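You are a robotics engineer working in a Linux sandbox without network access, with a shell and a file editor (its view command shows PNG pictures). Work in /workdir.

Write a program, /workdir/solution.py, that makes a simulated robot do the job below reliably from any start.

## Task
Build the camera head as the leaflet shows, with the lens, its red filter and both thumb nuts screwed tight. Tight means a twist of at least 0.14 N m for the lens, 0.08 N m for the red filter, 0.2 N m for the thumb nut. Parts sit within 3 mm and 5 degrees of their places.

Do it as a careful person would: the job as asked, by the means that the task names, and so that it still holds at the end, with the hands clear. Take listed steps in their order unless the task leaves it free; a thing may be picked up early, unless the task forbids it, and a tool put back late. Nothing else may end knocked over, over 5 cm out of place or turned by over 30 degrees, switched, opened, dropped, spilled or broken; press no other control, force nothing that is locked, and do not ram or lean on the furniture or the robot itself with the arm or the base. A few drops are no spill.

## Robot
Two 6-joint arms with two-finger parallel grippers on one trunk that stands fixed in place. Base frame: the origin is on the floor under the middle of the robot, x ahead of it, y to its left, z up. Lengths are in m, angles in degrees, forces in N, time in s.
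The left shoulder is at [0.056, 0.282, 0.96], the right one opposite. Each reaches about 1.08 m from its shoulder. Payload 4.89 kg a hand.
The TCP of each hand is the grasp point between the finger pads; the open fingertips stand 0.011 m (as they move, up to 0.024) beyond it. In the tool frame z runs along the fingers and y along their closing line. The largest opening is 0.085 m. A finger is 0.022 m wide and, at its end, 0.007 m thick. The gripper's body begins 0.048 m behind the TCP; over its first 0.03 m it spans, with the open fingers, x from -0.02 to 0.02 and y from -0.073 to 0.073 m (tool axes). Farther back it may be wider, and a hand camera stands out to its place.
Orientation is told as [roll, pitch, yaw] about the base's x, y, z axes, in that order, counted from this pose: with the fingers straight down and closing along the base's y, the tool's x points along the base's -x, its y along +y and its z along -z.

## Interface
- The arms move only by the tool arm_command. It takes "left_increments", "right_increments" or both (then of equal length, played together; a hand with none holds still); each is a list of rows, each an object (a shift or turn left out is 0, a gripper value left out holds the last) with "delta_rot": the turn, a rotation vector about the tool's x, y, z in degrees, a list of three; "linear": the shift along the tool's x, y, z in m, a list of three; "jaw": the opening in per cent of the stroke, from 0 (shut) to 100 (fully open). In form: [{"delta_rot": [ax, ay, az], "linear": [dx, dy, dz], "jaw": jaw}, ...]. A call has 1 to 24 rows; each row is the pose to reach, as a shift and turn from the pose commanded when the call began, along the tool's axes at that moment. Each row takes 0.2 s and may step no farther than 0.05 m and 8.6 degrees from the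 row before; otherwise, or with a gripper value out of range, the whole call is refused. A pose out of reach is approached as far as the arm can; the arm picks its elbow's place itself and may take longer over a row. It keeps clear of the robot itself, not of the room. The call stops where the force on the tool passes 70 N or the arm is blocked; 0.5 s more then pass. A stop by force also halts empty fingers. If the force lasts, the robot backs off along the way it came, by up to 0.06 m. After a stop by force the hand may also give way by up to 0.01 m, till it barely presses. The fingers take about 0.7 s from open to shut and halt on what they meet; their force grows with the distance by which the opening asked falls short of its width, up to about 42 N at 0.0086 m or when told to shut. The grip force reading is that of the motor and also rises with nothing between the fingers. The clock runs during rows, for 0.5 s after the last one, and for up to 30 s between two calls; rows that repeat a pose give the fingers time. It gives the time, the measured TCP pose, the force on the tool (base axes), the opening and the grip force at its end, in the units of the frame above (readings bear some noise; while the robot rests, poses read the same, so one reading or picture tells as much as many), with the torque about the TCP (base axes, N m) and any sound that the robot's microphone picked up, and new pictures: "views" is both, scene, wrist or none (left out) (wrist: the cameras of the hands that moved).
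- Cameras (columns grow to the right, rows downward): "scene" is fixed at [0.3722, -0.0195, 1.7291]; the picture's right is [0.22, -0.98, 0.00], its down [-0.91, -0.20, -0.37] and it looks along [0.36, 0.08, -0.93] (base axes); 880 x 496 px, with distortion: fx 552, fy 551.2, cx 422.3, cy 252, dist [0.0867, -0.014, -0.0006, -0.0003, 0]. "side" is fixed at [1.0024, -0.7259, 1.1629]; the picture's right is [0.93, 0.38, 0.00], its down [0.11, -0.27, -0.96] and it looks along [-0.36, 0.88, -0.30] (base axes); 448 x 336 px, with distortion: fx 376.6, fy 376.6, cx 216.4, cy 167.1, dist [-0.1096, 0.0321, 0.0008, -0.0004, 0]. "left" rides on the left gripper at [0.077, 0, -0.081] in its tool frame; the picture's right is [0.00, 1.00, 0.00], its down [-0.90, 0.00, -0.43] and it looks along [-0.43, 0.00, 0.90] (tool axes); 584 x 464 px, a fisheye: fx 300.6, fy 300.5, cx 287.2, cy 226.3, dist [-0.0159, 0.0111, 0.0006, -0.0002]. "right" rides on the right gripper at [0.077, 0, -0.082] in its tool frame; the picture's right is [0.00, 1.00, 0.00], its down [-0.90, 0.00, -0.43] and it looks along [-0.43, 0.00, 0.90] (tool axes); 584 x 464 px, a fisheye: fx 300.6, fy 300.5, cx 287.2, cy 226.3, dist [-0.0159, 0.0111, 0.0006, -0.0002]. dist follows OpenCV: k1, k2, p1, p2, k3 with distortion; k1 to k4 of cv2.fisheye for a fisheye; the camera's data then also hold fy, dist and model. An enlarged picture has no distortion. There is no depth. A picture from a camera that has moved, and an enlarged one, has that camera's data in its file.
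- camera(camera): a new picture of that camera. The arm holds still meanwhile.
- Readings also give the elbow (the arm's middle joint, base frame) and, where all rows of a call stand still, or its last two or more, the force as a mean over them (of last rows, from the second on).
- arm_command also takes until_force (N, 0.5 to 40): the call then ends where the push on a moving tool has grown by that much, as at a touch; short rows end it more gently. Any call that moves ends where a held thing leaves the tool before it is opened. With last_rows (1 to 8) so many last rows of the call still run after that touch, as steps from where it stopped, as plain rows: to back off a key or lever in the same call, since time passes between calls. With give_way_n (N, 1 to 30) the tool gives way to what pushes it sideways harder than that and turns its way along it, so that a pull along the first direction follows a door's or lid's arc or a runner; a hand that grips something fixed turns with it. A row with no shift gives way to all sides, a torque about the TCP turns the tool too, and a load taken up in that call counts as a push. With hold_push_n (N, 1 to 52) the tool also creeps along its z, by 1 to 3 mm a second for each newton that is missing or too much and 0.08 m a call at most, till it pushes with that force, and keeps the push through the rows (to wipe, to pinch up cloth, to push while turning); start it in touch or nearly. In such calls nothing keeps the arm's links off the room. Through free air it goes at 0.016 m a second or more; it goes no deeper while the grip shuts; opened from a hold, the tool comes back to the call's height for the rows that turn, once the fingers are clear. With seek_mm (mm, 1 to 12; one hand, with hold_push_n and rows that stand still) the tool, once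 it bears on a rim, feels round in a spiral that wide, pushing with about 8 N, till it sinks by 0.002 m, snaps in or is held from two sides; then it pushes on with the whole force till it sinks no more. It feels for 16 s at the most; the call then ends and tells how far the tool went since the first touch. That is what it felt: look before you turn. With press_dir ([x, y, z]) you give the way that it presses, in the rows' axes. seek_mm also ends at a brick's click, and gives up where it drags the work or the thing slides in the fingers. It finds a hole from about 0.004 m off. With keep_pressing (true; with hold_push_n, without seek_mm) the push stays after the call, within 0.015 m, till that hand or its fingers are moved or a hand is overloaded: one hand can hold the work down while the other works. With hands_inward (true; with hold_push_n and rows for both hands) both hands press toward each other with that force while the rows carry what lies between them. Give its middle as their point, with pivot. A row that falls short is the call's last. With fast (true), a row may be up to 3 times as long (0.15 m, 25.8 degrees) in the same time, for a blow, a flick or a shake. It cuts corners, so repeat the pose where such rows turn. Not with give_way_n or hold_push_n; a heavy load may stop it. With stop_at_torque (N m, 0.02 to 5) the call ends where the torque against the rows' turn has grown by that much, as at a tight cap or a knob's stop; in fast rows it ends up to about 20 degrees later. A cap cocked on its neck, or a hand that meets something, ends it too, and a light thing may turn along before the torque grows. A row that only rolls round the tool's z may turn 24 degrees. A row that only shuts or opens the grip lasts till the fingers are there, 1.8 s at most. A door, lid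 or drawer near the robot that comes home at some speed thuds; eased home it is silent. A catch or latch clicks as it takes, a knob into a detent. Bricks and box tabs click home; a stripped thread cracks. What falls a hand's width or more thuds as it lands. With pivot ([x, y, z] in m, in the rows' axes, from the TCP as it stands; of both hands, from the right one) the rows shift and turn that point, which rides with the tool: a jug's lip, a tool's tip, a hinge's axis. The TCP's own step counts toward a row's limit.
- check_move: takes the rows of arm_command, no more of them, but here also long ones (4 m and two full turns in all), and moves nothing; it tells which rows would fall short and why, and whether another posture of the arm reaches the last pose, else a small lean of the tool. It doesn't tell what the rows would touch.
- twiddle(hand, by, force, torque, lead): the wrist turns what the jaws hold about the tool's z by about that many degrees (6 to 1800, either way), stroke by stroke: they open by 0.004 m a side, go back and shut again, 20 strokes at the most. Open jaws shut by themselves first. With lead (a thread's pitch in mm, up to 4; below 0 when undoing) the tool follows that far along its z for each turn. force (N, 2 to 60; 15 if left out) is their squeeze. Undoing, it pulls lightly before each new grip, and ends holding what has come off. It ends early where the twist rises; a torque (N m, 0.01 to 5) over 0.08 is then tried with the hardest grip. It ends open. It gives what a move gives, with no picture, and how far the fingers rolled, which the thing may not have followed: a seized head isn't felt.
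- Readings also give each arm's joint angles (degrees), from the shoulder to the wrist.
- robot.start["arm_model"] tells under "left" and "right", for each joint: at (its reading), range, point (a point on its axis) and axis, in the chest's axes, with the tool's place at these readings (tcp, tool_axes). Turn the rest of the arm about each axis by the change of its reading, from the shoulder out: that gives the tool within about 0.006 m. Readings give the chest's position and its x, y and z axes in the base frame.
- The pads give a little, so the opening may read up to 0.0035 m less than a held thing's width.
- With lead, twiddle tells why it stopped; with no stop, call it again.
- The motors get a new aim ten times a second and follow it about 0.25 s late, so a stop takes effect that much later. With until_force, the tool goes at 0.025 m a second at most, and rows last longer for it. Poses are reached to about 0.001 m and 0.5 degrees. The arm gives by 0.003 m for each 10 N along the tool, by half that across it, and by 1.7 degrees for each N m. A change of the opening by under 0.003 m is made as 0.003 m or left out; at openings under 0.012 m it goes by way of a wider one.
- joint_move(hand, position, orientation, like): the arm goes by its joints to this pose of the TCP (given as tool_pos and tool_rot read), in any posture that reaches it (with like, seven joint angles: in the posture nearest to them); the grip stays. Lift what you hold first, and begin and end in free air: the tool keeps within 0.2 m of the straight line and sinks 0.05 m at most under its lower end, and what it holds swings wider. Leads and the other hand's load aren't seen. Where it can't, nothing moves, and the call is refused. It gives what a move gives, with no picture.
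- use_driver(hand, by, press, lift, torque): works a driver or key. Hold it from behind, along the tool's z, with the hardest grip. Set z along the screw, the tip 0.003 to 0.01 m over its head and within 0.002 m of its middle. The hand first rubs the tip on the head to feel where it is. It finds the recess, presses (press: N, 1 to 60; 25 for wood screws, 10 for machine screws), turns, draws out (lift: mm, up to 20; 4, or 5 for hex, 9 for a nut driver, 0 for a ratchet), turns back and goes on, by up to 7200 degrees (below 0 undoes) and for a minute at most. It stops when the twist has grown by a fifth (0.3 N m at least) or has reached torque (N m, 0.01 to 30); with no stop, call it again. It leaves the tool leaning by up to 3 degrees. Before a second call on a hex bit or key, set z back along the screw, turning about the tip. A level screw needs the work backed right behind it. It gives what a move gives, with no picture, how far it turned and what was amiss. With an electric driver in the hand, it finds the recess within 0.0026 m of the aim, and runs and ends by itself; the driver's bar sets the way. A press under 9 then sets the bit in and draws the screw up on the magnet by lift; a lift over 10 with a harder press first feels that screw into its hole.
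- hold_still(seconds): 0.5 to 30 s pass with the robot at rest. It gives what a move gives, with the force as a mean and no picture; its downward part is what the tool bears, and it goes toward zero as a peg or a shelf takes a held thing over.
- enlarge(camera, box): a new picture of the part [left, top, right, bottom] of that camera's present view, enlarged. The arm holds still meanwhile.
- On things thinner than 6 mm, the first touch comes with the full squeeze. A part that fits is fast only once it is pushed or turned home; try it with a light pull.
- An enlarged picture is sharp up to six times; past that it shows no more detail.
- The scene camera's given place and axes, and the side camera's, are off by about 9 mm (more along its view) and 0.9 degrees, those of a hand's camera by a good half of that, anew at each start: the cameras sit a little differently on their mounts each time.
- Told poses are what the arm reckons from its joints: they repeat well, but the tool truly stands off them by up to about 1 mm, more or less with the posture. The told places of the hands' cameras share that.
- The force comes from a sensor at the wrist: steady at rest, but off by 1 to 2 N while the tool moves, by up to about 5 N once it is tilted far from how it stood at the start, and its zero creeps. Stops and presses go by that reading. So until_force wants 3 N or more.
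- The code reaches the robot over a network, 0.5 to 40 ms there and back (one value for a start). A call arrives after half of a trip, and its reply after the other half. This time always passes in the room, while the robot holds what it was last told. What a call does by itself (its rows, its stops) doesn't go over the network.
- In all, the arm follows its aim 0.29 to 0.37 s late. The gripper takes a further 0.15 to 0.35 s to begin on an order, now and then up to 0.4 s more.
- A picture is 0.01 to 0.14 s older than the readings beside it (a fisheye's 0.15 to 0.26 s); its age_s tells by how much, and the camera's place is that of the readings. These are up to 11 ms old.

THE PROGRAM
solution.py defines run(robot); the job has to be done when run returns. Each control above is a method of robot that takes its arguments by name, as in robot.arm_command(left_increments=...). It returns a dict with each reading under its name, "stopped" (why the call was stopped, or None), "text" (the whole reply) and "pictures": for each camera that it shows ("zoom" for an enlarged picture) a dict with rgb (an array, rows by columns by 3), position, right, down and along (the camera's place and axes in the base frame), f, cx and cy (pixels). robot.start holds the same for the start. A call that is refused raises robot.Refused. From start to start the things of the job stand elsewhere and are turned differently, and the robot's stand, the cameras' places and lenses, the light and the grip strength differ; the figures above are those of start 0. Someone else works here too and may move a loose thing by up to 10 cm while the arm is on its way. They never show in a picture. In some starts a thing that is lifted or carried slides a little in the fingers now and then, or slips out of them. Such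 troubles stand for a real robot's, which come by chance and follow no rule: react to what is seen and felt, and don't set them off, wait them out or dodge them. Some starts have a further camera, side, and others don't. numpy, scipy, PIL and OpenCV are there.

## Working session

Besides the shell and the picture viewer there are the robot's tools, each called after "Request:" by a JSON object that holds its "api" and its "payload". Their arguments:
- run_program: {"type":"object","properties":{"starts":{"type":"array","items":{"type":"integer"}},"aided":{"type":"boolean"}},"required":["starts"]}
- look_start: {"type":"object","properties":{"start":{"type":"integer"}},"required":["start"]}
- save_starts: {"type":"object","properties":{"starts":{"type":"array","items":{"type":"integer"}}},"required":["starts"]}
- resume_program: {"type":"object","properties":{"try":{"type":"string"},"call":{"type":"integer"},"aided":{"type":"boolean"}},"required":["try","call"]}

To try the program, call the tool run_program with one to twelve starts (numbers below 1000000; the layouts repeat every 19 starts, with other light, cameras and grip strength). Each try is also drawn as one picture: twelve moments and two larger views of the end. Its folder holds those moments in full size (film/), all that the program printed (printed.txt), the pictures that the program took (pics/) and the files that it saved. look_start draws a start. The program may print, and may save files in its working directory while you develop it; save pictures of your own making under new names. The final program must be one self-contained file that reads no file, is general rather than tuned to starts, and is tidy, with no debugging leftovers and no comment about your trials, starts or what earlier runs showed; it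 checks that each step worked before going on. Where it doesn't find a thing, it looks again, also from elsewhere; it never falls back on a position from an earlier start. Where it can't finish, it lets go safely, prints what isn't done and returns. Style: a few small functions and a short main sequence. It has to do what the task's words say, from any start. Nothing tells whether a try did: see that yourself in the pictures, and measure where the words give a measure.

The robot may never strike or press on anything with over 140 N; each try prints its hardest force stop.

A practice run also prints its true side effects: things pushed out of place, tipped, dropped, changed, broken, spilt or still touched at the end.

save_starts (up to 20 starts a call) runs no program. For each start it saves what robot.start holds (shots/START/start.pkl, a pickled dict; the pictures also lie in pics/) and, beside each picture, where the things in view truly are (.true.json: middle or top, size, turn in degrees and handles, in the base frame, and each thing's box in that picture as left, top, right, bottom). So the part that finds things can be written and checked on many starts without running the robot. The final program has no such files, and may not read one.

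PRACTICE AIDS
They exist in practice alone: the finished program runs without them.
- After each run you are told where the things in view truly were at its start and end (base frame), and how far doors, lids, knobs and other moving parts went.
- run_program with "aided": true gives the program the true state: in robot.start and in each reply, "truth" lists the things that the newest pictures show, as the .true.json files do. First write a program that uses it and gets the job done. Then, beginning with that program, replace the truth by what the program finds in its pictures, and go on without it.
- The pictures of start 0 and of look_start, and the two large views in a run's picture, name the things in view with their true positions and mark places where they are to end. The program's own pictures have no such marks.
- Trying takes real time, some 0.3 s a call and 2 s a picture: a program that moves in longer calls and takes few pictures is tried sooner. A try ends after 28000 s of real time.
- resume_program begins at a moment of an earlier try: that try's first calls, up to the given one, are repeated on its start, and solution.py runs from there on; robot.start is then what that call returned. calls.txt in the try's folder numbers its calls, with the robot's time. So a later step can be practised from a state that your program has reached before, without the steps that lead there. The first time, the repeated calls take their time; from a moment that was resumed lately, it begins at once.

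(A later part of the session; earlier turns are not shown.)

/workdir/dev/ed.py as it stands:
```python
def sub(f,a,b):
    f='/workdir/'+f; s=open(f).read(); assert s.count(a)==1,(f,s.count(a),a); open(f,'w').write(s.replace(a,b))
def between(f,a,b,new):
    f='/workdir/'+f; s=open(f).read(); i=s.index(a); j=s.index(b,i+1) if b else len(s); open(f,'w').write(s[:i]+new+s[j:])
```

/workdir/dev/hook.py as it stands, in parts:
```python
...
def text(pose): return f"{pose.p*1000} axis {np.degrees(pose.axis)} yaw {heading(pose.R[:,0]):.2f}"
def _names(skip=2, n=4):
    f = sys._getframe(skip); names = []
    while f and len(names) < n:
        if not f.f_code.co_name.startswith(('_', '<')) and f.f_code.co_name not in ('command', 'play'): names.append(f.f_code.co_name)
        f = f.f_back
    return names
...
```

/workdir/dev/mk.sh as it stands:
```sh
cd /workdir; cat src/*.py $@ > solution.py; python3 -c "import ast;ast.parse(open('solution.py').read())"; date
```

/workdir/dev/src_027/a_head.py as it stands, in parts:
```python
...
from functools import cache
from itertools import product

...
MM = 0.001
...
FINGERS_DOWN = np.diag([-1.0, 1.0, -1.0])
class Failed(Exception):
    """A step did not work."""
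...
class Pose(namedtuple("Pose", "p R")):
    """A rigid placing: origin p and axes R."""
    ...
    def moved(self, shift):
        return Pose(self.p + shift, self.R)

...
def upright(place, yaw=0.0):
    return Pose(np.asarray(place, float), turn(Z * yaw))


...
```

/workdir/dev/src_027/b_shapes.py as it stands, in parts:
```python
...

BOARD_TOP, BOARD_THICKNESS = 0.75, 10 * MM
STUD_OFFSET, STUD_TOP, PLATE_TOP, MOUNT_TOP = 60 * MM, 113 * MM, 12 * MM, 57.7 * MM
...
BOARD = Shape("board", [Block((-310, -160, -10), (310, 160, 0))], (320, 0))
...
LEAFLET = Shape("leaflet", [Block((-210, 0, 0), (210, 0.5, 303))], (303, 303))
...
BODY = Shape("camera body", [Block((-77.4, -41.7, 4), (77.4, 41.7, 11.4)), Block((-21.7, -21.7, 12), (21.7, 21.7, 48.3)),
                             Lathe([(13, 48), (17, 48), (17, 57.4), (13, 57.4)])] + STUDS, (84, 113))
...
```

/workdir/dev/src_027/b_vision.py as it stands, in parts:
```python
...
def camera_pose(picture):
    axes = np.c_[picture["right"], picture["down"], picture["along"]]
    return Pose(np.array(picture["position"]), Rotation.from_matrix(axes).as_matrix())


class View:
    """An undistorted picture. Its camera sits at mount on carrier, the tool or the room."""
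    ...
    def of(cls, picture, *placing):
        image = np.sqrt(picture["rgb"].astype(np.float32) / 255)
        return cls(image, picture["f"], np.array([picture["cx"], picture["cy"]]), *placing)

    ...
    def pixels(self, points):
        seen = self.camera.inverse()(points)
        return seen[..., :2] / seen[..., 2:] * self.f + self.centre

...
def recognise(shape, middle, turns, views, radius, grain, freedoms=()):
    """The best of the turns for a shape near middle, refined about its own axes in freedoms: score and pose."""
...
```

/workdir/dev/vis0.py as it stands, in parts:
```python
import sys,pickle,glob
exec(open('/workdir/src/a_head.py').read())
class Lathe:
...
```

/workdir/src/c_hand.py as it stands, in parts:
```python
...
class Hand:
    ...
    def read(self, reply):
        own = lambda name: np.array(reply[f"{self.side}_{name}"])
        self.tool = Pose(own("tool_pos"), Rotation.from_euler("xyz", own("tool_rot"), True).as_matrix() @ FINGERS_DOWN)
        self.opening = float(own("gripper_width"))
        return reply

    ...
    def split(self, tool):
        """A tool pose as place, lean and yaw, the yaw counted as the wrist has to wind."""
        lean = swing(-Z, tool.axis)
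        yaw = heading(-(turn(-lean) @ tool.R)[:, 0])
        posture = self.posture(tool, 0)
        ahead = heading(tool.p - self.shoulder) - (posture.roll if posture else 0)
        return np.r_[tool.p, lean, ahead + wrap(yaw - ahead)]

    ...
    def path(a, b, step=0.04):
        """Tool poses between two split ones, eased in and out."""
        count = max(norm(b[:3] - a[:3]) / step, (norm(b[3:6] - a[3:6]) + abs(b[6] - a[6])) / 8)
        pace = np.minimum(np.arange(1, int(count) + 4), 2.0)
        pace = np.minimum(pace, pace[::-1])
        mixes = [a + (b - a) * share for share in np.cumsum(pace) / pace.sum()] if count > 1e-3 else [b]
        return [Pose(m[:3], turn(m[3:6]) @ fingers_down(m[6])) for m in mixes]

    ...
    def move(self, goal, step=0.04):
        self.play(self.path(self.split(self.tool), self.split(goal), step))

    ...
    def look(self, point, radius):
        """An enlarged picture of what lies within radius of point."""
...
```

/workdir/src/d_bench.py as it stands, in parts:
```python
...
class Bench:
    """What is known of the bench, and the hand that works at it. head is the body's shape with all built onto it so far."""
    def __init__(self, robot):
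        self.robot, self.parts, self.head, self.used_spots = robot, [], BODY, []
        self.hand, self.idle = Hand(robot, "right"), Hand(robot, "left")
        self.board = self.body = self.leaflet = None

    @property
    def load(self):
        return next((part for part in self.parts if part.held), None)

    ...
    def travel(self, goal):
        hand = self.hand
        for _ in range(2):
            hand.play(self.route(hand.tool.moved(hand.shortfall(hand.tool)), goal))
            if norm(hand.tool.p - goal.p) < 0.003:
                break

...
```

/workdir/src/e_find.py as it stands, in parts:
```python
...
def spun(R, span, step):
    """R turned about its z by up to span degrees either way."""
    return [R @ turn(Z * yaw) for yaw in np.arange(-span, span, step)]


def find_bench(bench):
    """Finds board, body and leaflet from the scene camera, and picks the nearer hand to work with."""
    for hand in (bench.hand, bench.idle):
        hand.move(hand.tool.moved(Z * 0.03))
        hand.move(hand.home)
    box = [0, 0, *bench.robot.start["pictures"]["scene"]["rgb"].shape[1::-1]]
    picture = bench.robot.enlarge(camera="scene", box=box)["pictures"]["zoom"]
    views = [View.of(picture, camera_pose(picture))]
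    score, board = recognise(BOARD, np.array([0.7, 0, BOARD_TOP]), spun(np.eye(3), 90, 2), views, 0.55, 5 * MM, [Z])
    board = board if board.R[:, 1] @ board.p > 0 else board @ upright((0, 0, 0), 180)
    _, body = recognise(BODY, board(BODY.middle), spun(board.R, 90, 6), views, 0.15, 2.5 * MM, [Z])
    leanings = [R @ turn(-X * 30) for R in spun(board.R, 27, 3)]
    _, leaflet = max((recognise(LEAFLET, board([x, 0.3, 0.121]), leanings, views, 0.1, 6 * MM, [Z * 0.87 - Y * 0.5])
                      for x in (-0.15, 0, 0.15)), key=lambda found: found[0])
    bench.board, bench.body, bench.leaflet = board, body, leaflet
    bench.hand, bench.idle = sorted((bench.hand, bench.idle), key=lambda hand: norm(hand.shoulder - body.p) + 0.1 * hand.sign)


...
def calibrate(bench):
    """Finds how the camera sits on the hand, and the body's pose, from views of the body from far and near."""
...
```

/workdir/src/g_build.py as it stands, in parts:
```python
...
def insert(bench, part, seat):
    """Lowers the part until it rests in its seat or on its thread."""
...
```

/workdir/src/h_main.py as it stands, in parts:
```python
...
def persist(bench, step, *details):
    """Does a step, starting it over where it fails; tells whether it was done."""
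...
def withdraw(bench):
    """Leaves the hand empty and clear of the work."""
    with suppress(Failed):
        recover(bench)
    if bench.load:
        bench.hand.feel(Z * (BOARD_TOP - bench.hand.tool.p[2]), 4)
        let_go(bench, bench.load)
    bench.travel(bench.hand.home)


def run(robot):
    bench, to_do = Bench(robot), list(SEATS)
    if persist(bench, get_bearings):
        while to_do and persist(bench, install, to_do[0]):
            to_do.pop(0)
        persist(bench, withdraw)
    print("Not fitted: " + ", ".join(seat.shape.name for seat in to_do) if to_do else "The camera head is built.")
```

```bash
cd /workdir; cat > dev/t19.py <<'E'
exec(open('/workdir/dev/off.py').read())
seen=set()
for d in sorted(glob.glob('/workdir/runs/0*')):
    s=int(d.split('start')[1])
    fs=[f for f in sorted(glob.glob(d+'/pics/*_zoom.png'))[:2] if cv2.imread(f).shape[1]==880]
    if not fs or s in seen: continue
    seen.add(s); j=json.load(open(fs[0][:-4]+'.json')); j['rgb']=cv2.imread(fs[0])[...,::-1].copy()
    views=[View.of(j,camera_pose(j))]
    score,board=recognise(BOARD,np.array([0.7,0,BOARD_TOP]),spun(np.eye(3),90,2),views,0.55,5*MM,[Z])
    board=board if board.R[:,1]@board.p>0 else board@upright((0,0,0),180)
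    s2,body=recognise(BODY,board(BODY.middle),spun(board.R,90,6),views,0.15,2.5*MM,[Z])
    im=views[0].image; cv2.fillConvexPoly(im,cv2.convexHull(np.int32(views[0].pixels(board(BOARD.hull*1.1)))),(np.nan,)*3)
    f,fb=recognise(BOARD,np.array([0.7,0,BOARD_TOP]),spun(np.eye(3),90,2),views,0.55,5*MM,[Z])
    f2,_=recognise(BODY,fb(BODY.middle),spun(fb.R,90,6),views,0.15,2.5*MM,[Z])
    print(s,s%19,'%.2f %.2f  false %.2f %.2f'%(score,s2,f,f2),flush=True)
E
python3 dev/t19.py
```

```text
0 0 0.30 0.26  false 0.19 0.14
19 0 0.32 0.72  false 0.21 0.17
20 1 0.37 0.38  false 0.17 0.25
21 2 0.27 0.20  false 0.19 0.07
22 3 0.37 0.21  false 0.15 0.13
23 4 0.43 0.35  false 0.19 0.07
24 5 0.36 0.17  false 0.25 0.30
25 6 0.33 0.29  false 0.27 0.19
26 7 0.48 0.30  false 0.24 0.14
27 8 0.53 0.38  false 0.20 0.14
28 9 0.35 0.31  false 0.25 0.42
39 1 0.81 0.73  false 0.45 0.25
46 8 0.71 0.70  false 0.35 0.17
12 12 0.69 0.70  false 0.29 0.28
7 7 0.81 0.66  false 0.47 0.26
58 1 0.70 0.70  false 0.28 0.30
60 3 0.78 0.69  false 0.37 0.17
61 4 0.70 0.68  false 0.41 0.25
79 3 0.69 0.72  false 0.36 0.35
63 6 0.65 0.69  false 0.50 0.36
65 8 0.66 0.69  false 0.29 0.26
66 9 0.74 0.73  false 0.34 0.14
71 14 0.74 0.68  false 0.34 0.37
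59 2 0.71 0.69  false 0.30 0.26
62 5 0.80 0.74  false 0.33 0.22
67 10 0.67 0.73  false 0.46 0.36
68 11 0.55 0.69  false 0.31 0.31
70 13 0.67 0.69  false 0.35 0.30
72 15 0.66 0.69  false 0.53 0.26
73 16 0.71 0.71  false 0.43 0.30
74 17 0.68 0.70  false 0.25 0.21
75 18 0.75 0.71  false 0.38 0.17
85 9 0.72 0.67  false 0.49 0.22
90 14 0.69 0.68  false 0.34 0.17
94 18 0.73 0.71  false 0.39 0.23
```

```bash
cd /workdir; for d in runs/*_start21 runs/*_start24; do echo $d; f=$(ls $d/pics/*_zoom.json | head -1); python3 -c "
import json;j=json.load(open('$f'));print({k:j[k] for k in j if k in ('f','cx','cy','box','camera')})"; done
python3 - <<'E'
import sys; sys.path.insert(0,'dev')
from ed import *
sub('src/b_shapes.py','BOARD_TOP, BOARD_THICKNESS = 0.75, 10 * MM','BOARD_TOP = 0.75')
s=open('src/b_shapes.py').read().rstrip('\n')+'\n\n'; open('src/b_shapes.py','w').write(s)
sub('src/a_head.py','import product','import cycle, product')
sub('src/d_bench.py','''        self.board = self.body = self.leaflet = None
''','''        self.lookouts = cycle((None, self.hand, None, self.idle))
        self.board = self.body = self.leaflet = None
''')
between('src/e_find.py','def find_bench','    leanings =','''def overview(bench, ahead):
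    """A view of all that lies ahead: the scene camera's, and every other time that of a raised hand. Parks both hands."""
    for hand in (bench.hand, bench.idle):
        hand.move(hand.tool.moved(Z * 0.03))
        hand.move(hand.home)
    hand = next(bench.lookouts)
    if hand:
        hand.move(Pose(np.array([0.5, 0.15 * hand.sign, 1.22]), FINGERS_DOWN))
        view = hand.look(ahead, 0.55)
        hand.move(hand.home)
        return view
    box = [0, 0, *bench.robot.start["pictures"]["scene"]["rgb"].shape[1::-1]]
    picture = bench.robot.enlarge(camera="scene", box=box)["pictures"]["zoom"]
    return View.of(picture, camera_pose(picture))


def find_bench(bench):
    """Finds board, body and leaflet roughly, and picks the nearer hand to work with."""
    ahead = np.array([0.7, 0, BOARD_TOP])
    views = [overview(bench, ahead)]
    _, board = recognise(BOARD, ahead, spun(np.eye(3), 90, 2), views, 0.55, 5 * MM, [Z])
    board = board if board.R[:, 1] @ board.p > 0 else board @ upright((0, 0, 0), 180)
    score, body = recognise(BODY, board(BODY.middle), spun(board.R, 90, 6), views, 0.15, 2.5 * MM, [Z])
    if score < 0.45:
        raise Failed("no board with a camera body on it shows")
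''')
sub('src/h_main.py','''    bench.travel(bench.hand.home)
''','''    if bench.board:
        bench.travel(bench.hand.home)
''')
sub('src/h_main.py','''        persist(bench, withdraw)''','''    persist(bench, withdraw)''')
E
cat > dev/exp17.py <<'E'

_recognise = recognise
def recognise(shape, *a):
    r = _recognise(shape, *a)
    if shape in (BOARD, BODY, LEAFLET) and _names(2, 1) in (['find_bench'], ['max']): print(shape.name, round(r[0], 2), text(r[1]))
    return r
def run(robot):
    b = Bench(robot)
    for k in range(4):
        if k == 2: next(b.lookouts); continue
        try: find_bench(b)
        except Failed as e: print(e)
    calibrate(b); print(text(b.body))
E
bash dev/mk.sh dev/hook.py dev/exp17.py
```

```text
runs/008_start21
{'f': 933.0, 'cx': 771.3, 'cy': 468.8}
runs/008_start24
{'f': 1251.4, 'cx': 775.7, 'cy': 469.1}
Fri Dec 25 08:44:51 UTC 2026
```

Request:
{"api": "run_program", "payload": {"starts": [0,1,6,3], "aided": true}}

```text
start 0: the program ran to its end; ended at 69 s after 42 calls; force stops 0; side effects: none; picture: runs/032_start0/film.png
truly, at the start (base frame, m): camera body middle [0.742, 0.094, 0.806], turned -43.0 degrees; ring light middle [0.946, 0.047, 0.759], turned 4.0 degrees; spacer middle [0.648, 0.243, 0.793], turned -43.0 degrees; spacer middle [0.597, 0.29, 0.793], turned -43.0 degrees; lens middle [0.651, -0.047, 0.768], turned -87.0 degrees; red filter middle [0.495, 0.082, 0.756], turned -88.0 degrees; thumb nut middle [0.602, 0.016, 0.757], turned 64.0 degrees; thumb nut middle [0.858, -0.059, 0.757], turned -167.0 degrees; camera kit board middle [0.712, 0.061, 0.754], turned -43.0 degrees
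truly, at the end (base frame, m): camera body middle [0.742, 0.094, 0.806], turned -43.0 degrees; ring light middle [0.946, 0.047, 0.759], turned 4.0 degrees; spacer middle [0.648, 0.243, 0.793], turned -43.0 degrees; spacer middle [0.597, 0.29, 0.793], turned -43.0 degrees; lens middle [0.651, -0.047, 0.768], turned -87.0 degrees; red filter middle [0.495, 0.082, 0.756], turned -88.0 degrees; thumb nut middle [0.602, 0.016, 0.757], turned 64.0 degrees; thumb nut middle [0.858, -0.059, 0.757], turned -167.0 degrees; camera kit board middle [0.712, 0.061, 0.754], turned -43.0 degrees; leaflet middle [0.974, 0.324, 0.873], turned -42.0 degrees
board 0.72 [695.  45. 750.] axis [ 0.   0.  57.3] yaw -42.82
camera body 0.7 [727.5  80.  750. ] axis [ 0.   0.  57.3] yaw -41.41
leaflet 0.31 [800.03 321.11 739.8 ] axis [18.48 21.89 49.62] yaw -40.16
leaflet 0.68 [896.73 238.3  739.8 ] axis [18.98 21.46 49.62] yaw -41.49
leaflet 0.68 [893.09 238.05 739.8 ] axis [18.85 21.57 49.62] yaw -41.15
board 0.64 [715.  65. 750.] axis [ 0.   0.  57.3] yaw -42.82
camera body 0.62 [745.   97.5 750. ] axis [ 0.   0.  57.3] yaw -41.41
leaflet 0.34 [762.1  387.43 739.8 ] axis [17.7  22.53 49.62] yaw -38.15
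leaflet 0.42 [917.36 257.75 739.8 ] axis [18.74 21.67 49.62] yaw -40.83
leaflet 0.31 [1057.54   85.86  739.8 ] axis [ 7.34 27.69 49.62] yaw -14.82
board 0.52 [700.  60. 750.] axis [ 0.   0.  57.3] yaw -42.82
camera body 0.6 [735.  95. 750.] axis [ 0.   0.  57.3] yaw -42.82
leaflet 0.54 [898.69 254.18 739.8 ] axis [19.36 21.11 49.62] yaw -42.50
leaflet 0.55 [894.43 254.48 739.8 ] axis [19.47 21.01 49.62] yaw -42.82
leaflet 0.32 [886.29 196.35 739.8 ] axis [27.85  6.71 49.62] yaw -76.48
[742.35  94.47 749.53] axis [ 0.04 -0.03 57.3 ] yaw -42.87

start 1: the program ran to its end; ended at 71 s after 42 calls; force stops 0; side effects: none; picture: runs/032_start1/film.png
truly, at the start (base frame, m): camera body middle [0.481, -0.034, 0.806], turned -91.0 degrees; ring light middle [0.609, -0.024, 0.757], turned -91.0 degrees; spacer middle [0.529, 0.136, 0.793], turned -91.0 degrees; spacer middle [0.53, 0.206, 0.793], turned -91.0 degrees; lens middle [0.431, 0.153, 0.768], turned 147.0 degrees; red filter middle [0.363, 0.18, 0.756], turned -5.0 degrees; thumb nut middle [0.518, -0.151, 0.757], turned -143.0 degrees; thumb nut middle [0.363, -0.351, 0.752], turned 161.0 degrees; leaflet middle [0.793, -0.018, 0.873], turned -96.0 degrees; camera kit board middle [0.436, -0.033, 0.754], turned -91.0 degrees
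truly, at the end (base frame, m): camera body middle [0.481, -0.034, 0.806], turned -91.0 degrees; ring light middle [0.609, -0.024, 0.757], turned -91.0 degrees; spacer middle [0.529, 0.136, 0.793], turned -91.0 degrees; spacer middle [0.53, 0.206, 0.793], turned -91.0 degrees; lens middle [0.431, 0.153, 0.768], turned 147.0 degrees; red filter middle [0.363, 0.18, 0.756], turned -5.0 degrees; thumb nut middle [0.518, -0.151, 0.757], turned -143.0 degrees; thumb nut middle [0.363, -0.351, 0.752], turned 161.0 degrees; camera kit board middle [0.436, -0.033, 0.754], turned -91.0 degrees; leaflet middle [0.793, -0.018, 0.873], turned -96.0 degrees
board 0.77 [440. -40. 750.] axis [ 0.   0.  57.3] yaw -90.00
camera body 0.72 [485. -40. 750.] axis [ 0.   0.  57.3] yaw -90.00
leaflet 0.19 [700.47 110.28 739.8 ] axis [28.57  2.16 49.62] yaw -85.67
leaflet 0.53 [706.62  -8.54 739.8 ] axis [28.51 -2.82 49.62] yaw -95.66
leaflet 0.21 [ 604.25 -208.    739.8 ] axis [28.65  0.   49.62] yaw -90.00
board 0.67 [435. -35. 750.] axis [ 0.   0.  57.3] yaw -90.00
camera body 0.65 [482.5 -35.  750. ] axis [ 0.   0.  57.3] yaw -91.41
leaflet 0.73 [701.58  -9.99 739.8 ] axis [28.52 -2.65 49.62] yaw -95.33
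leaflet 0.71 [701.62  -9.54 739.8 ] axis [28.51 -2.82 49.62] yaw -95.66
leaflet 0.43 [ 689.62 -141.54  739.8 ] axis [28.51 -2.82 49.62] yaw -95.66
board 0.79 [440. -35. 750.] axis [ 0.   0.  57.3] yaw -90.00
camera body 0.65 [485.  -37.5 750. ] axis [ 0.   0.  57.3] yaw -90.00
leaflet 0.59 [707.01  -6.37 739.79] axis [28.36 -4.02 49.62] yaw -98.01
leaflet 0.58 [707.05  -6.05 739.8 ] axis [28.35 -4.14 49.62] yaw -98.33
leaflet 0.6 [712.83  -7.93 739.78] axis [28.43 -3.43 49.63] yaw -96.98
[481.68 -33.93 750.55] axis [-0.04  0.04 57.3 ] yaw -90.76

start 6: the program ran to its end; ended at 66 s after 42 calls; force stops 0; side effects: none; picture: runs/032_start6/film.png
truly, at the start (base frame, m): camera body middle [0.494, -0.381, 0.806], turned -89.0 degrees; ring light middle [0.55, -0.615, 0.759], turned 69.0 degrees; spacer middle [0.537, -0.21, 0.793], turned -89.0 degrees; spacer middle [0.536, -0.14, 0.793], turned -89.0 degrees; lens middle [0.336, -0.483, 0.768], turned -109.0 degrees; red filter middle [0.504, -0.06, 0.751], turned -39.0 degrees; thumb nut middle [0.333, -0.298, 0.757], turned 74.0 degrees; thumb nut middle [0.323, -0.683, 0.757], turned 126.0 degrees; camera kit board middle [0.449, -0.382, 0.754], turned -89.0 degrees
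truly, at the end (base frame, m): camera body middle [0.494, -0.381, 0.806], turned -89.0 degrees; ring light middle [0.55, -0.615, 0.759], turned 69.0 degrees; spacer middle [0.537, -0.21, 0.793], turned -89.0 degrees; spacer middle [0.536, -0.14, 0.793], turned -89.0 degrees; lens middle [0.336, -0.483, 0.768], turned -109.0 degrees; red filter middle [0.504, -0.06, 0.751], turned -39.0 degrees; thumb nut middle [0.333, -0.298, 0.757], turned 74.0 degrees; thumb nut middle [0.323, -0.683, 0.757], turned 126.0 degrees; camera kit board middle [0.449, -0.382, 0.754], turned -89.0 degrees; leaflet middle [0.821, -0.326, 0.873], turned -90.0 degrees; brown mailer left front ear middle [0.54, -0.161, 0.546], turned to -0.0 degrees (shut 90.0, open 0.0); brown mailer left outer wall middle [0.62, -0.154, 0.546], turned to -0.0 degrees (shut 90.0, open 0.0); brown mailer left wall top middle [0.62, -0.123, 0.546], turned to 0.0 degrees (shut 90.0, open 0.0); brown mailer left inner wall middle [0.62, -0.093, 0.546], turned to 0.0 degrees (shut 90.0, open 0.0); brown mailer left back ear middle [0.7, -0.161, 0.546], turned to 0.0 degrees (shut 90.0, open 0.0)
truly, parts that move: brown mailer left front ear turns from 90 (shut) to 0 (open) degrees: -0 at the start, -0 to -0 on the way, -0 at the end; brown mailer left outer wall turns from 90 (shut) to 0 (open) degrees: -0 at the start, -0 to -0 on the way, -0 at the end; brown mailer left wall top turns from 90 (shut) to 0 (open) degrees: 0 at the start, 0 to 0 on the way, 0 at the end; brown mailer left inner wall turns from 90 (shut) to 0 (open) degrees: 0 at the start, 0 to 0 on the way, 0 at the end; brown mailer left back ear turns from 90 (shut) to 0 (open) degrees: 0 at the start, 0 to 0 on the way, 0 at the end
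board 0.64 [ 445. -395.  750.] axis [ 0.   0.  57.3] yaw -88.82
camera body 0.7 [ 492.5 -390.   750. ] axis [ 0.   0.  57.3] yaw -88.82
leaflet 0.66 [ 726.1  -334.21  739.8 ] axis [28.65 -0.25 49.62] yaw -90.49
leaflet 0.63 [ 723.19 -334.63  739.8 ] axis [28.65 -0.07 49.62] yaw -90.15
leaflet 0.29 [ 726.28 -460.14  739.8 ] axis [28.65 -0.25 49.62] yaw -90.49
board 0.62 [ 445. -385.  750.] axis [ 0.   0.  57.3] yaw -89.18
camera body 0.63 [ 487.5 -382.5  750. ] axis [ 0.   0.  57.3] yaw -89.18
leaflet 0.66 [ 721.1  -328.65  739.8 ] axis [28.64  0.73 49.62] yaw -88.52
leaflet 0.66 [ 717.22 -326.94  739.8 ] axis [28.65  0.09 49.62] yaw -89.84
leaflet 0.68 [ 719.4  -326.15  739.78] axis [28.64 -0.2  49.63] yaw -90.49
board 0.69 [ 455. -405.  750.] axis [ 0.   0.  57.3] yaw -89.18
camera body 0.61 [ 497.5 -402.5  750. ] axis [ 0.   0.  57.3] yaw -89.18
leaflet 0.59 [ 743.08 -357.59  739.8 ] axis [28.64 -0.43 49.62] yaw -90.85
leaflet 0.59 [ 745.24 -372.24  739.8 ] axis [28.64  0.58 49.62] yaw -88.84
leaflet 0.59 [ 741.4  -352.15  739.78] axis [28.64 -0.2  49.63] yaw -90.49
[ 493.99 -380.93  749.76] axis [ 0.02 -0.04 57.3 ] yaw -89.49

start 3: the program ran to its end; ended at 72 s after 43 calls; force stops 0; side effects: none; picture: runs/032_start3/film.png
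truly, at the start (base frame, m): camera body middle [0.741, -0.115, 0.806], turned -45.0 degrees; ring light middle [0.629, -0.249, 0.759], turned 95.0 degrees; spacer middle [0.652, 0.036, 0.793], turned -45.0 degrees; spacer middle [0.602, 0.085, 0.793], turned -45.0 degrees; lens middle [0.834, -0.194, 0.768], turned 134.0 degrees; red filter middle [0.739, 0.058, 0.753], turned -147.0 degrees; thumb nut middle [0.968, -0.287, 0.757], turned -137.0 degrees; thumb nut middle [0.798, -0.31, 0.757], turned 105.0 degrees; camera kit board middle [0.71, -0.147, 0.754], turned -45.0 degrees
truly, at the end (base frame, m): camera body middle [0.741, -0.115, 0.806], turned -45.0 degrees; ring light middle [0.629, -0.249, 0.759], turned 95.0 degrees; spacer middle [0.652, 0.036, 0.793], turned -45.0 degrees; spacer middle [0.602, 0.085, 0.793], turned -45.0 degrees; lens middle [0.834, -0.194, 0.768], turned 134.0 degrees; red filter middle [0.739, 0.058, 0.753], turned -147.0 degrees; thumb nut middle [0.968, -0.287, 0.757], turned -137.0 degrees; thumb nut middle [0.798, -0.31, 0.757], turned 105.0 degrees; camera kit board middle [0.71, -0.147, 0.754], turned -45.0 degrees; leaflet middle [0.999, 0.035, 0.873], turned -37.0 degrees
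board 0.72 [ 720. -155.  750.] axis [ 0.   0.  57.3] yaw -46.00
camera body 0.7 [ 755. -125.  750.] axis [ 0.   0.  57.3] yaw -46.00
leaflet 0.18 [812.1   41.48 739.8 ] axis [14.18 24.89 49.62] yaw -29.67
leaflet 0.55 [953.11 -52.63 739.8 ] axis [18.41 21.95 49.62] yaw -40.00
leaflet 0.55 [955.66 -52.82 739.8 ] axis [18.28 22.06 49.62] yaw -39.66
board 0.72 [ 710. -150.  750.] axis [ 0.   0.  57.3] yaw -44.82
camera body 0.65 [ 742.5 -117.5  750. ] axis [ 0.   0.  57.3] yaw -44.82
leaflet 0.26 [730.32 222.72 739.8 ] axis [25.24 13.54 49.62] yaw -61.81
leaflet 0.57 [951.63 -43.94 739.8 ] axis [18.09 22.21 49.62] yaw -39.16
leaflet 0.58 [949.37 -41.13 739.8 ] axis [18.34 22.01 49.62] yaw -39.82
board 0.6 [ 705. -150.  750.] axis [ 0.   0.  57.3] yaw -44.82
camera body 0.48 [ 742.5 -122.5  750. ] axis [ 0.   0.  57.3] yaw -44.82
leaflet 0.37 [560.02 198.39 739.79] axis [17.42 22.74 49.62] yaw -37.48
leaflet 0.65 [945.63 -43.11 739.8 ] axis [18.47 21.9  49.62] yaw -40.15
leaflet 0.69 [956.37 -41.13 739.8 ] axis [18.34 22.01 49.62] yaw -39.82
[ 741.36 -115.05  749.02] axis [ 0.06 -0.   57.3 ] yaw -44.56
```

```bash
cd /workdir; bash dev/mk.sh; md5sum solution.py; cp solution.py dev/solution_033.py; grep -c "pickle\|Spy\|log(" solution.py; tail -58 solution.py
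```

```text
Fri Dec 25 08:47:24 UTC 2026
4e0d4b79731d3a864e9091a33f519083  solution.py
0
    confirm(bench, seat)
    bench.parts.remove(part)


# ---------------------------------------------------------------- the job

def get_bearings(bench):
    find_bench(bench)
    calibrate(bench)
    survey(bench)
    draw_near(bench)


def recover(bench):
    """Frees the hand after a failed step. A part still held is set down; one that was lost is expected below the hand."""
    hand, part = bench.hand, bench.load
    hand.rest()
    if part and hand.holds(part.shape):
        lift(bench, part)
        return set_down(bench, part)
    if part:
        below = hand.tool(part.held(part.shape.middle))
        part.pose, part.held = upright([*below[:2], bench.board.p[2]]), None
    hand.jaws(hand.opening + 0.006)
    hand.move(hand.tool.moved(Z * max(BOARD_TOP + HOVER + 0.03 - hand.tool.p[2], 0.01)), 0.02)


def persist(bench, step, *details):
    """Does a step, starting it over where it fails; tells whether it was done."""
    for attempt in range(8):
        try:
            if attempt:
                recover(bench)
            step(bench, *details)
            return True
        except (Failed, bench.robot.Refused, cv2.error, ValueError) as trouble:
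            print(f"{step.__name__}: {trouble}")
    return False


def withdraw(bench):
    """Leaves the hand empty and clear of the work."""
    with suppress(Failed):
        recover(bench)
    if bench.load:
        bench.hand.feel(Z * (BOARD_TOP - bench.hand.tool.p[2]), 4)
        let_go(bench, bench.load)
    if bench.board:
        bench.travel(bench.hand.home)


def run(robot):
    bench, to_do = Bench(robot), list(SEATS)
    if persist(bench, get_bearings):
        while to_do and persist(bench, install, to_do[0]):
            to_do.pop(0)
    persist(bench, withdraw)
    print("Not fitted: " + ", ".join(seat.shape.name for seat in to_do) if to_do else "The camera head is built.")
```

Request:
{"api": "run_program", "payload": {"starts": [95,96,97,98,99,100,101,102,103,104]}}

```text
start 95: the program ran to its end; ended at 1383 s after 461 calls; force stops 0; side effects: none; picture: runs/033_start95/film.png
truly, at the start (base frame, m): camera body middle [0.742, 0.094, 0.806], turned -43.0 degrees; ring light middle [0.946, 0.047, 0.759], turned 4.0 degrees; spacer middle [0.648, 0.243, 0.793], turned -43.0 degrees; spacer middle [0.597, 0.29, 0.793], turned -43.0 degrees; lens middle [0.651, -0.047, 0.768], turned -87.0 degrees; red filter middle [0.495, 0.082, 0.756], turned -88.0 degrees; thumb nut middle [0.602, 0.016, 0.757], turned 64.0 degrees; thumb nut middle [0.858, -0.059, 0.757], turned -167.0 degrees; camera kit board middle [0.712, 0.061, 0.754], turned -43.0 degrees; leaflet middle [0.974, 0.324, 0.873], turned -42.0 degrees
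truly, at the end (base frame, m): camera body middle [0.74, 0.094, 0.806], turned -45.0 degrees; ring light middle [0.74, 0.094, 0.845], turned -46.0 degrees; spacer middle [0.782, 0.051, 0.805], turned -38.0 degrees; spacer middle [0.698, 0.136, 0.805], turned -38.0 degrees; lens middle [0.74, 0.094, 0.826], turned -136.0 degrees; red filter middle [0.74, 0.094, 0.851], turned -82.0 degrees; thumb nut middle [0.698, 0.136, 0.861], turned 55.0 degrees; thumb nut middle [0.782, 0.051, 0.861], turned -163.0 degrees
The camera head is built.

start 96: the program ran to its end; ended at 1423 s after 474 calls; force stops 0; side effects: none; picture: runs/033_start96/film.png
truly, at the start (base frame, m): camera body middle [0.481, -0.034, 0.806], turned -91.0 degrees; ring light middle [0.609, -0.024, 0.757], turned -91.0 degrees; spacer middle [0.529, 0.136, 0.793], turned -91.0 degrees; spacer middle [0.53, 0.206, 0.793], turned -91.0 degrees; lens middle [0.431, 0.153, 0.768], turned 147.0 degrees; red filter middle [0.363, 0.18, 0.756], turned -5.0 degrees; thumb nut middle [0.518, -0.151, 0.757], turned -143.0 degrees; thumb nut middle [0.363, -0.351, 0.752], turned 161.0 degrees; leaflet middle [0.793, -0.018, 0.873], turned -96.0 degrees; camera kit board middle [0.436, -0.033, 0.754], turned -91.0 degrees
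truly, at the end (base frame, m): camera body middle [0.48, -0.033, 0.806], turned -87.0 degrees; ring light middle [0.48, -0.033, 0.845], turned -87.0 degrees; spacer middle [0.483, -0.092, 0.805], turned -128.0 degrees; spacer middle [0.476, 0.027, 0.805], turned -128.0 degrees; lens middle [0.48, -0.033, 0.826], turned 45.0 degrees; red filter middle [0.48, -0.033, 0.851], turned -50.0 degrees; thumb nut middle [0.483, -0.093, 0.861], turned -159.0 degrees; thumb nut middle [0.476, 0.027, 0.861], turned -137.0 degrees
The camera head is built.

start 97: the program ran to its end; ended at 2257 s after 881 calls; force stops 0; side effects: none; picture: runs/033_start97/film.png
truly, at the start (base frame, m): camera body middle [0.801, -0.051, 0.806], turned -43.0 degrees; ring light middle [0.775, -0.235, 0.759], turned 139.0 degrees; spacer middle [0.708, 0.098, 0.793], turned -43.0 degrees; spacer middle [0.657, 0.146, 0.793], turned -43.0 degrees; lens middle [0.655, 0.073, 0.768], turned 157.0 degrees; red filter middle [0.583, -0.06, 0.756], turned 149.0 degrees; thumb nut middle [0.883, 0.0, 0.757], turned -168.0 degrees; thumb nut middle [1.043, -0.186, 0.757], turned 94.0 degrees; camera kit board middle [0.77, -0.084, 0.754], turned -43.0 degrees; leaflet middle [0.987, 0.183, 0.873], turned -58.0 degrees
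truly, at the end (base frame, m): camera body middle [0.801, -0.051, 0.806], turned -44.0 degrees; ring light middle [0.801, -0.051, 0.845], turned 136.0 degrees; spacer middle [0.843, -0.093, 0.805], turned -27.0 degrees; spacer middle [0.757, -0.01, 0.805], turned -27.0 degrees; lens middle [0.801, -0.051, 0.826], turned -117.0 degrees; red filter middle [0.801, -0.051, 0.851], turned 170.0 degrees; thumb nut middle [0.758, -0.009, 0.861], turned -92.0 degrees; thumb nut middle [0.844, -0.093, 0.861], turned 161.0 degrees
install: the grip on the red filter missed
install: the thumb nut won't stand upright
install: the thumb nut won't stand upright
install: the thumb nut won't stand upright
The camera head is built.

start 98: the program ran to its end; ended at 1483 s after 523 calls; force stops 0; side effects: none; picture: runs/033_start98/film.png
truly, at the start (base frame, m): camera body middle [0.741, -0.115, 0.806], turned -45.0 degrees; ring light middle [0.629, -0.249, 0.759], turned 95.0 degrees; spacer middle [0.652, 0.036, 0.793], turned -45.0 degrees; spacer middle [0.602, 0.085, 0.793], turned -45.0 degrees; lens middle [0.834, -0.194, 0.768], turned 134.0 degrees; red filter middle [0.739, 0.058, 0.753], turned -147.0 degrees; thumb nut middle [0.968, -0.287, 0.757], turned -137.0 degrees; thumb nut middle [0.798, -0.31, 0.757], turned 105.0 degrees; camera kit board middle [0.71, -0.147, 0.754], turned -45.0 degrees
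truly, at the end (base frame, m): camera body middle [0.741, -0.116, 0.806], turned -49.0 degrees; ring light middle [0.741, -0.116, 0.845], turned 132.0 degrees; spacer middle [0.78, -0.161, 0.805], turned -33.0 degrees; spacer middle [0.701, -0.071, 0.805], turned -33.0 degrees; lens middle [0.741, -0.116, 0.826], turned -14.0 degrees; red filter middle [0.741, -0.116, 0.851], turned -146.0 degrees; thumb nut middle [0.701, -0.071, 0.861], turned -112.0 degrees; thumb nut middle [0.781, -0.161, 0.861], turned 128.0 degrees
install: it slipped out of the fingers
install: it slipped out of the fingers
The camera head is built.

start 99: the program ran to its end; ended at 1584 s after 531 calls; force stops 0; side effects: none; picture: runs/033_start99/film.png
truly, at the start (base frame, m): camera body middle [0.723, 0.024, 0.806], turned -45.0 degrees; ring light middle [0.88, 0.052, 0.756], turned 158.0 degrees; spacer middle [0.634, 0.176, 0.793], turned -45.0 degrees; spacer middle [0.584, 0.225, 0.793], turned -45.0 degrees; lens middle [0.634, -0.153, 0.768], turned -128.0 degrees; red filter middle [0.726, 0.174, 0.756], turned 83.0 degrees; thumb nut middle [0.832, -0.303, 0.757], turned 88.0 degrees; thumb nut middle [0.715, -0.244, 0.757], turned -130.0 degrees; camera kit board middle [0.691, -0.008, 0.754], turned -45.0 degrees
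truly, at the end (base frame, m): camera body middle [0.725, 0.023, 0.806], turned -48.0 degrees; ring light middle [0.726, 0.022, 0.845], turned 132.0 degrees; spacer middle [0.765, -0.022, 0.805], turned -35.0 degrees; spacer middle [0.684, 0.067, 0.805], turned -42.0 degrees; lens middle [0.725, 0.023, 0.826], turned -136.0 degrees; red filter middle [0.725, 0.023, 0.851], turned 86.0 degrees; thumb nut middle [0.685, 0.067, 0.861], turned 104.0 degrees; thumb nut middle [0.766, -0.022, 0.861], turned -135.0 degrees
install: the red filter doesn't go in
install: it slipped out of the fingers
The camera head is built.

start 100: the program ran to its end; ended at 1510 s after 546 calls; force stops 0; side effects: none; picture: runs/033_start100/film.png
truly, at the start (base frame, m): camera body middle [0.751, -0.032, 0.806], turned -53.0 degrees; ring light middle [0.915, -0.143, 0.759], turned -127.0 degrees; spacer middle [0.684, 0.131, 0.793], turned -53.0 degrees; spacer middle [0.642, 0.187, 0.793], turned -53.0 degrees; lens middle [0.73, 0.093, 0.768], turned -138.0 degrees; red filter middle [0.647, 0.11, 0.756], turned -133.0 degrees; thumb nut middle [0.651, 0.047, 0.757], turned 129.0 degrees; thumb nut middle [0.753, -0.174, 0.757], turned 18.0 degrees; camera kit board middle [0.715, -0.059, 0.754], turned -53.0 degrees
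truly, at the end (base frame, m): camera body middle [0.749, -0.031, 0.806], turned -69.0 degrees; ring light middle [0.748, -0.031, 0.845], turned -69.0 degrees; spacer middle [0.77, -0.088, 0.805], turned -59.0 degrees; spacer middle [0.727, 0.024, 0.805], turned -72.0 degrees; lens middle [0.749, -0.031, 0.826], turned -170.0 degrees; red filter middle [0.749, -0.031, 0.851], turned -172.0 degrees; thumb nut middle [0.728, 0.025, 0.861], turned 101.0 degrees; thumb nut middle [0.77, -0.087, 0.861], turned 8.0 degrees
install: it slipped out of the fingers
install: the ring light has been moved
install: it slipped out of the fingers
The camera head is built.

start 101: the program ran to its end; ended at 1703 s after 601 calls; force stops 0; side effects: none; picture: runs/033_start101/film.png
truly, at the start (base frame, m): camera body middle [0.494, -0.381, 0.806], turned -89.0 degrees; ring light middle [0.55, -0.615, 0.759], turned 69.0 degrees; spacer middle [0.537, -0.21, 0.793], turned -89.0 degrees; spacer middle [0.536, -0.14, 0.793], turned -89.0 degrees; lens middle [0.336, -0.483, 0.768], turned -109.0 degrees; red filter middle [0.504, -0.06, 0.751], turned -39.0 degrees; thumb nut middle [0.333, -0.298, 0.757], turned 74.0 degrees; thumb nut middle [0.323, -0.683, 0.757], turned 126.0 degrees; camera kit board middle [0.449, -0.382, 0.754], turned -89.0 degrees
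truly, at the end (base frame, m): camera body middle [0.493, -0.38, 0.806], turned -95.0 degrees; ring light middle [0.493, -0.381, 0.845], turned 85.0 degrees; spacer middle [0.488, -0.44, 0.805], turned -104.0 degrees; spacer middle [0.497, -0.321, 0.805], turned -113.0 degrees; lens middle [0.493, -0.38, 0.826], turned 86.0 degrees; red filter middle [0.493, -0.38, 0.851], turned -132.0 degrees; thumb nut middle [0.488, -0.44, 0.861], turned 45.0 degrees; thumb nut middle [0.498, -0.321, 0.861], turned 169.0 degrees; camera kit board middle [0.449, -0.382, 0.754], turned -89.0 degrees
install: the lens has been moved
install: it slipped out of the fingers
install: it slipped out of the fingers
The camera head is built.

start 102: the program ran to its end; ended at 1371 s after 435 calls; force stops 0; side effects: none; picture: runs/033_start102/film.png
truly, at the start (base frame, m): camera body middle [0.721, -0.023, 0.806], turned -48.0 degrees; ring light middle [0.89, -0.136, 0.759], turned 77.0 degrees; spacer middle [0.642, 0.134, 0.793], turned -48.0 degrees; spacer middle [0.595, 0.186, 0.793], turned -48.0 degrees; lens middle [0.505, -0.001, 0.768], turned -158.0 degrees; red filter middle [0.76, 0.087, 0.756], turned 8.0 degrees; thumb nut middle [0.611, -0.191, 0.757], turned -119.0 degrees; thumb nut middle [0.738, -0.218, 0.757], turned 177.0 degrees; camera kit board middle [0.687, -0.053, 0.754], turned -48.0 degrees; leaflet middle [0.963, 0.189, 0.873], turned -50.0 degrees
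truly, at the end (base frame, m): camera body middle [0.721, -0.024, 0.806], turned -49.0 degrees; ring light middle [0.721, -0.024, 0.845], turned -49.0 degrees; spacer middle [0.76, -0.069, 0.805], turned -37.0 degrees; spacer middle [0.681, 0.022, 0.805], turned -47.0 degrees; lens middle [0.721, -0.024, 0.826], turned -140.0 degrees; red filter middle [0.721, -0.024, 0.851], turned 33.0 degrees; thumb nut middle [0.682, 0.022, 0.861], turned -110.0 degrees; thumb nut middle [0.76, -0.069, 0.861], turned -174.0 degrees
The camera head is built.

start 103: the program ran to its end; ended at 1395 s after 470 calls; force stops 0; side effects: none; picture: runs/033_start103/film.png
truly, at the start (base frame, m): camera body middle [0.659, -0.024, 0.806], turned -42.0 degrees; ring light middle [0.785, -0.205, 0.759], turned 143.0 degrees; spacer middle [0.563, 0.123, 0.793], turned -42.0 degrees; spacer middle [0.511, 0.17, 0.793], turned -42.0 degrees; lens middle [0.671, 0.238, 0.758], turned -164.0 degrees; red filter middle [0.366, 0.073, 0.756], turned -55.0 degrees; thumb nut middle [0.783, -0.337, 0.757], turned -79.0 degrees; thumb nut middle [0.524, -0.13, 0.757], turned 160.0 degrees; leaflet middle [0.901, 0.145, 0.873], turned -47.0 degrees; camera kit board middle [0.628, -0.058, 0.754], turned -42.0 degrees
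truly, at the end (base frame, m): camera body middle [0.657, -0.027, 0.806], turned -44.0 degrees; ring light middle [0.658, -0.026, 0.845], turned 136.0 degrees; spacer middle [0.7, -0.069, 0.805], turned -36.0 degrees; spacer middle [0.614, 0.016, 0.805], turned -29.0 degrees; lens middle [0.657, -0.027, 0.826], turned -173.0 degrees; red filter middle [0.657, -0.027, 0.851], turned -50.0 degrees; thumb nut middle [0.614, 0.015, 0.861], turned -54.0 degrees; thumb nut middle [0.7, -0.068, 0.861], turned 164.0 degrees
The camera head is built.

start 104: the program ran to its end; ended at 1434 s after 480 calls; force stops 0; side effects: none; picture: runs/033_start104/film.png
truly, at the start (base frame, m): camera body middle [0.724, 0.052, 0.806], turned -47.0 degrees; ring light middle [0.913, -0.091, 0.759], turned 5.0 degrees; spacer middle [0.641, 0.207, 0.793], turned -47.0 degrees; spacer middle [0.594, 0.258, 0.793], turned -47.0 degrees; lens middle [0.552, 0.335, 0.764], turned 140.0 degrees; red filter middle [0.567, 0.084, 0.756], turned -47.0 degrees; thumb nut middle [0.515, -0.021, 0.757], turned 107.0 degrees; thumb nut middle [0.822, -0.279, 0.757], turned 36.0 degrees; leaflet middle [0.835, 0.29, 0.873], turned -45.0 degrees; camera kit board middle [0.691, 0.021, 0.754], turned -47.0 degrees
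truly, at the end (base frame, m): camera body middle [0.724, 0.053, 0.806], turned -49.0 degrees; ring light middle [0.724, 0.053, 0.845], turned -49.0 degrees; spacer middle [0.763, 0.008, 0.805], turned -46.0 degrees; spacer middle [0.685, 0.098, 0.805], turned -46.0 degrees; lens middle [0.724, 0.053, 0.826], turned -56.0 degrees; red filter middle [0.724, 0.053, 0.851], turned -39.0 degrees; thumb nut middle [0.684, 0.098, 0.861], turned 94.0 degrees; thumb nut middle [0.763, 0.008, 0.861], turned 57.0 degrees
The camera head is built.
```

```bash
cd /workdir; ls runs/033_start97 runs/033_start97/film; ls runs/033_start97/pics | wc -l; sed -n '1,12p' runs/033_start97/calls.txt | cut -c1-250; grep -n twiddle runs/033_start97/calls.txt | cut -c1-200 | awk 'NR%4==0' | head -20
```

```text
runs/033_start97:
calls.txt
film
film.png
pics
printed.txt
solution.py

runs/033_start97/film:
00_0s.png
01_57s.png
02_116s.png
03_192s.png
04_293s.png
05_543s.png
06_766s.png
07_1127s.png
08_1328s.png
09_1633s.png
10_1918s.png
11_2257s.png
370
1 1.6 s arm_command
2 5.4 s arm_command
3 7.0 s arm_command
4 10.4 s arm_command
5 10.4 s enlarge
6 16.9 s arm_command
7 16.9 s enlarge
8 17.8 s enlarge
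9 17.8 s enlarge
10 17.9 s enlarge
11 21.5 s arm_command
12 21.5 s enlarge
172:172 405.8 s twiddle
247:247 620.4 s twiddle
756:756 1750.4 s twiddle
776:776 1881.3 s twiddle
851:851 2092.2 s twiddle
868:868 2220.5 s twiddle
```

View /workdir/runs/033_start97/film.png

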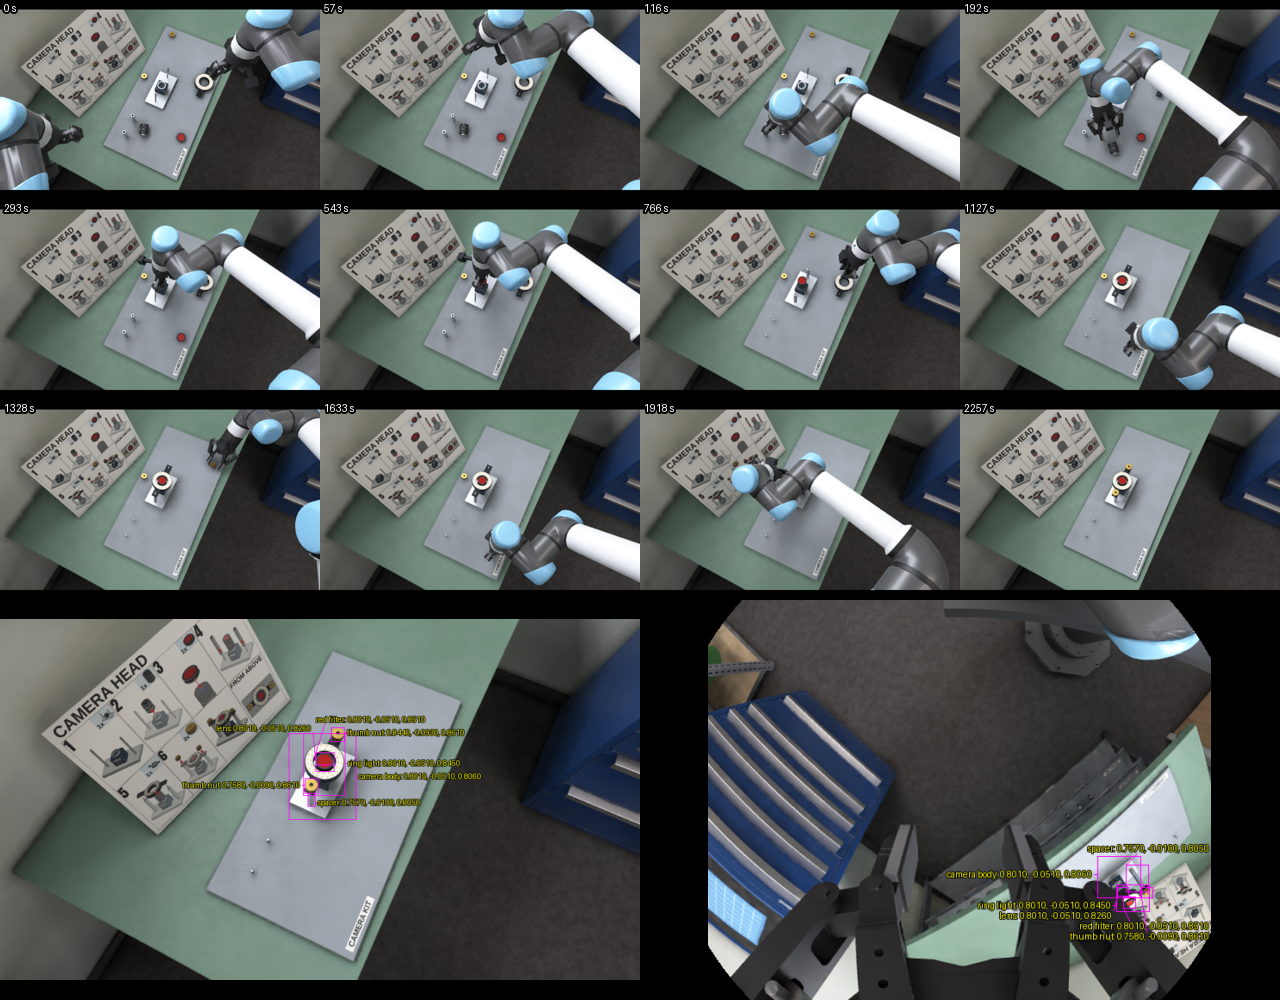

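```bash
cd /workdir; cat > dev/sheet.py <<'E'
import sys,glob,os,cv2,numpy as np
d,a,b=sys.argv[1],int(sys.argv[2]),int(sys.argv[3]); size=int(sys.argv[4]) if len(sys.argv)>4 else 200
fs=sorted(glob.glob(f'/workdir/runs/{d}/pics/*_zoom.png'),key=lambda f:int(os.path.basename(f).split('_')[0]))
ims=[]
for f in fs:
    n=int(os.path.basename(f).split('_')[0])
    if a<=n<=b:
        im=cv2.resize(cv2.imread(f),(size,size),interpolation=cv2.INTER_AREA); cv2.putText(im,str(n),(3,16),0,.55,(0,255,255),1); ims.append(im)
cols=1600//size; ims+=[ims[0]*0]*(-len(ims)%cols)
cv2.imwrite('/workdir/dev/v.png',np.vstack([np.hstack(ims[i:i+cols]) for i in range(0,len(ims),cols)]))
E
ls runs/033_start97/pics | head -5; ls runs/033_start97/pics | tail -3; awk '$4=="enlarge"{n++; if($2>800&&$2<1750) printf "%d:%d:%d ", n,$1,$2}' runs/033_start97/calls.txt
```

```text
000_left.json
000_left.png
000_right.json
000_right.png
000_scene.json
937_zoom.png
938_zoom.json
938_zoom.png
103:356:815 104:357:817 105:358:817 106:359:817 107:361:822 108:363:825 109:366:830 110:379:852 111:389:873 112:391:877 113:394:897 114:405:919 115:415:938 116:417:941 117:420:959 118:433:978 119:442:996 120:444:1000 121:447:1020 122:460:1043 123:472:1066 124:474:1070 125:477:1089 126:489:1107 127:498:1126 128:500:1130 129:503:1147 130:510:1161 131:520:1181 132:522:1184 133:525:1203 134:536:1220 135:545:1239 136:547:1242 137:551:1261 138:561:1276 139:573:1300 140:575:1303 141:578:1319 142:589:1335 143:598:1353 144:600:1357 145:603:1372 146:618:1395 147:624:1410 148:626:1413 149:630:1432 150:645:1458 151:652:1473 152:654:1476 153:657:1491 154:668:1513 155:680:1536 156:682:1540 157:686:1559 158:698:1580 159:700:1585 160:710:1606 161:712:1610 162:715:1615 163:733:1644 164:734:1647 165:735:1647 166:736:1647 
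```

```bash
cd /workdir; ls runs/033_start97/pics | grep zoom.png | sed 's/_zoom.png//' | tr '\n' ' ' | cut -c300-900; python3 dev/sheet.py 033_start97 395 800 200
```

```text
 304 317 318 319 320 332 333 334 335 337 339 342 353 354 355 356 366 367 368 369 371 374 377 386 387 388 389 399 400 401 402 404 406 409 423 433 435 439 450 460 462 466 479 488 490 494 507 519 522 525 537 547 549 552 559 569 571 575 586 595 597 602 612 624 626 629 641 650 652 655 670 677 679 683 698 706 708 711 722 734 736 741 753 755 765 767 770 789 790 791 792 839 840 841 843 845 850 864 875 877 880 893 894 895 937 938 
```

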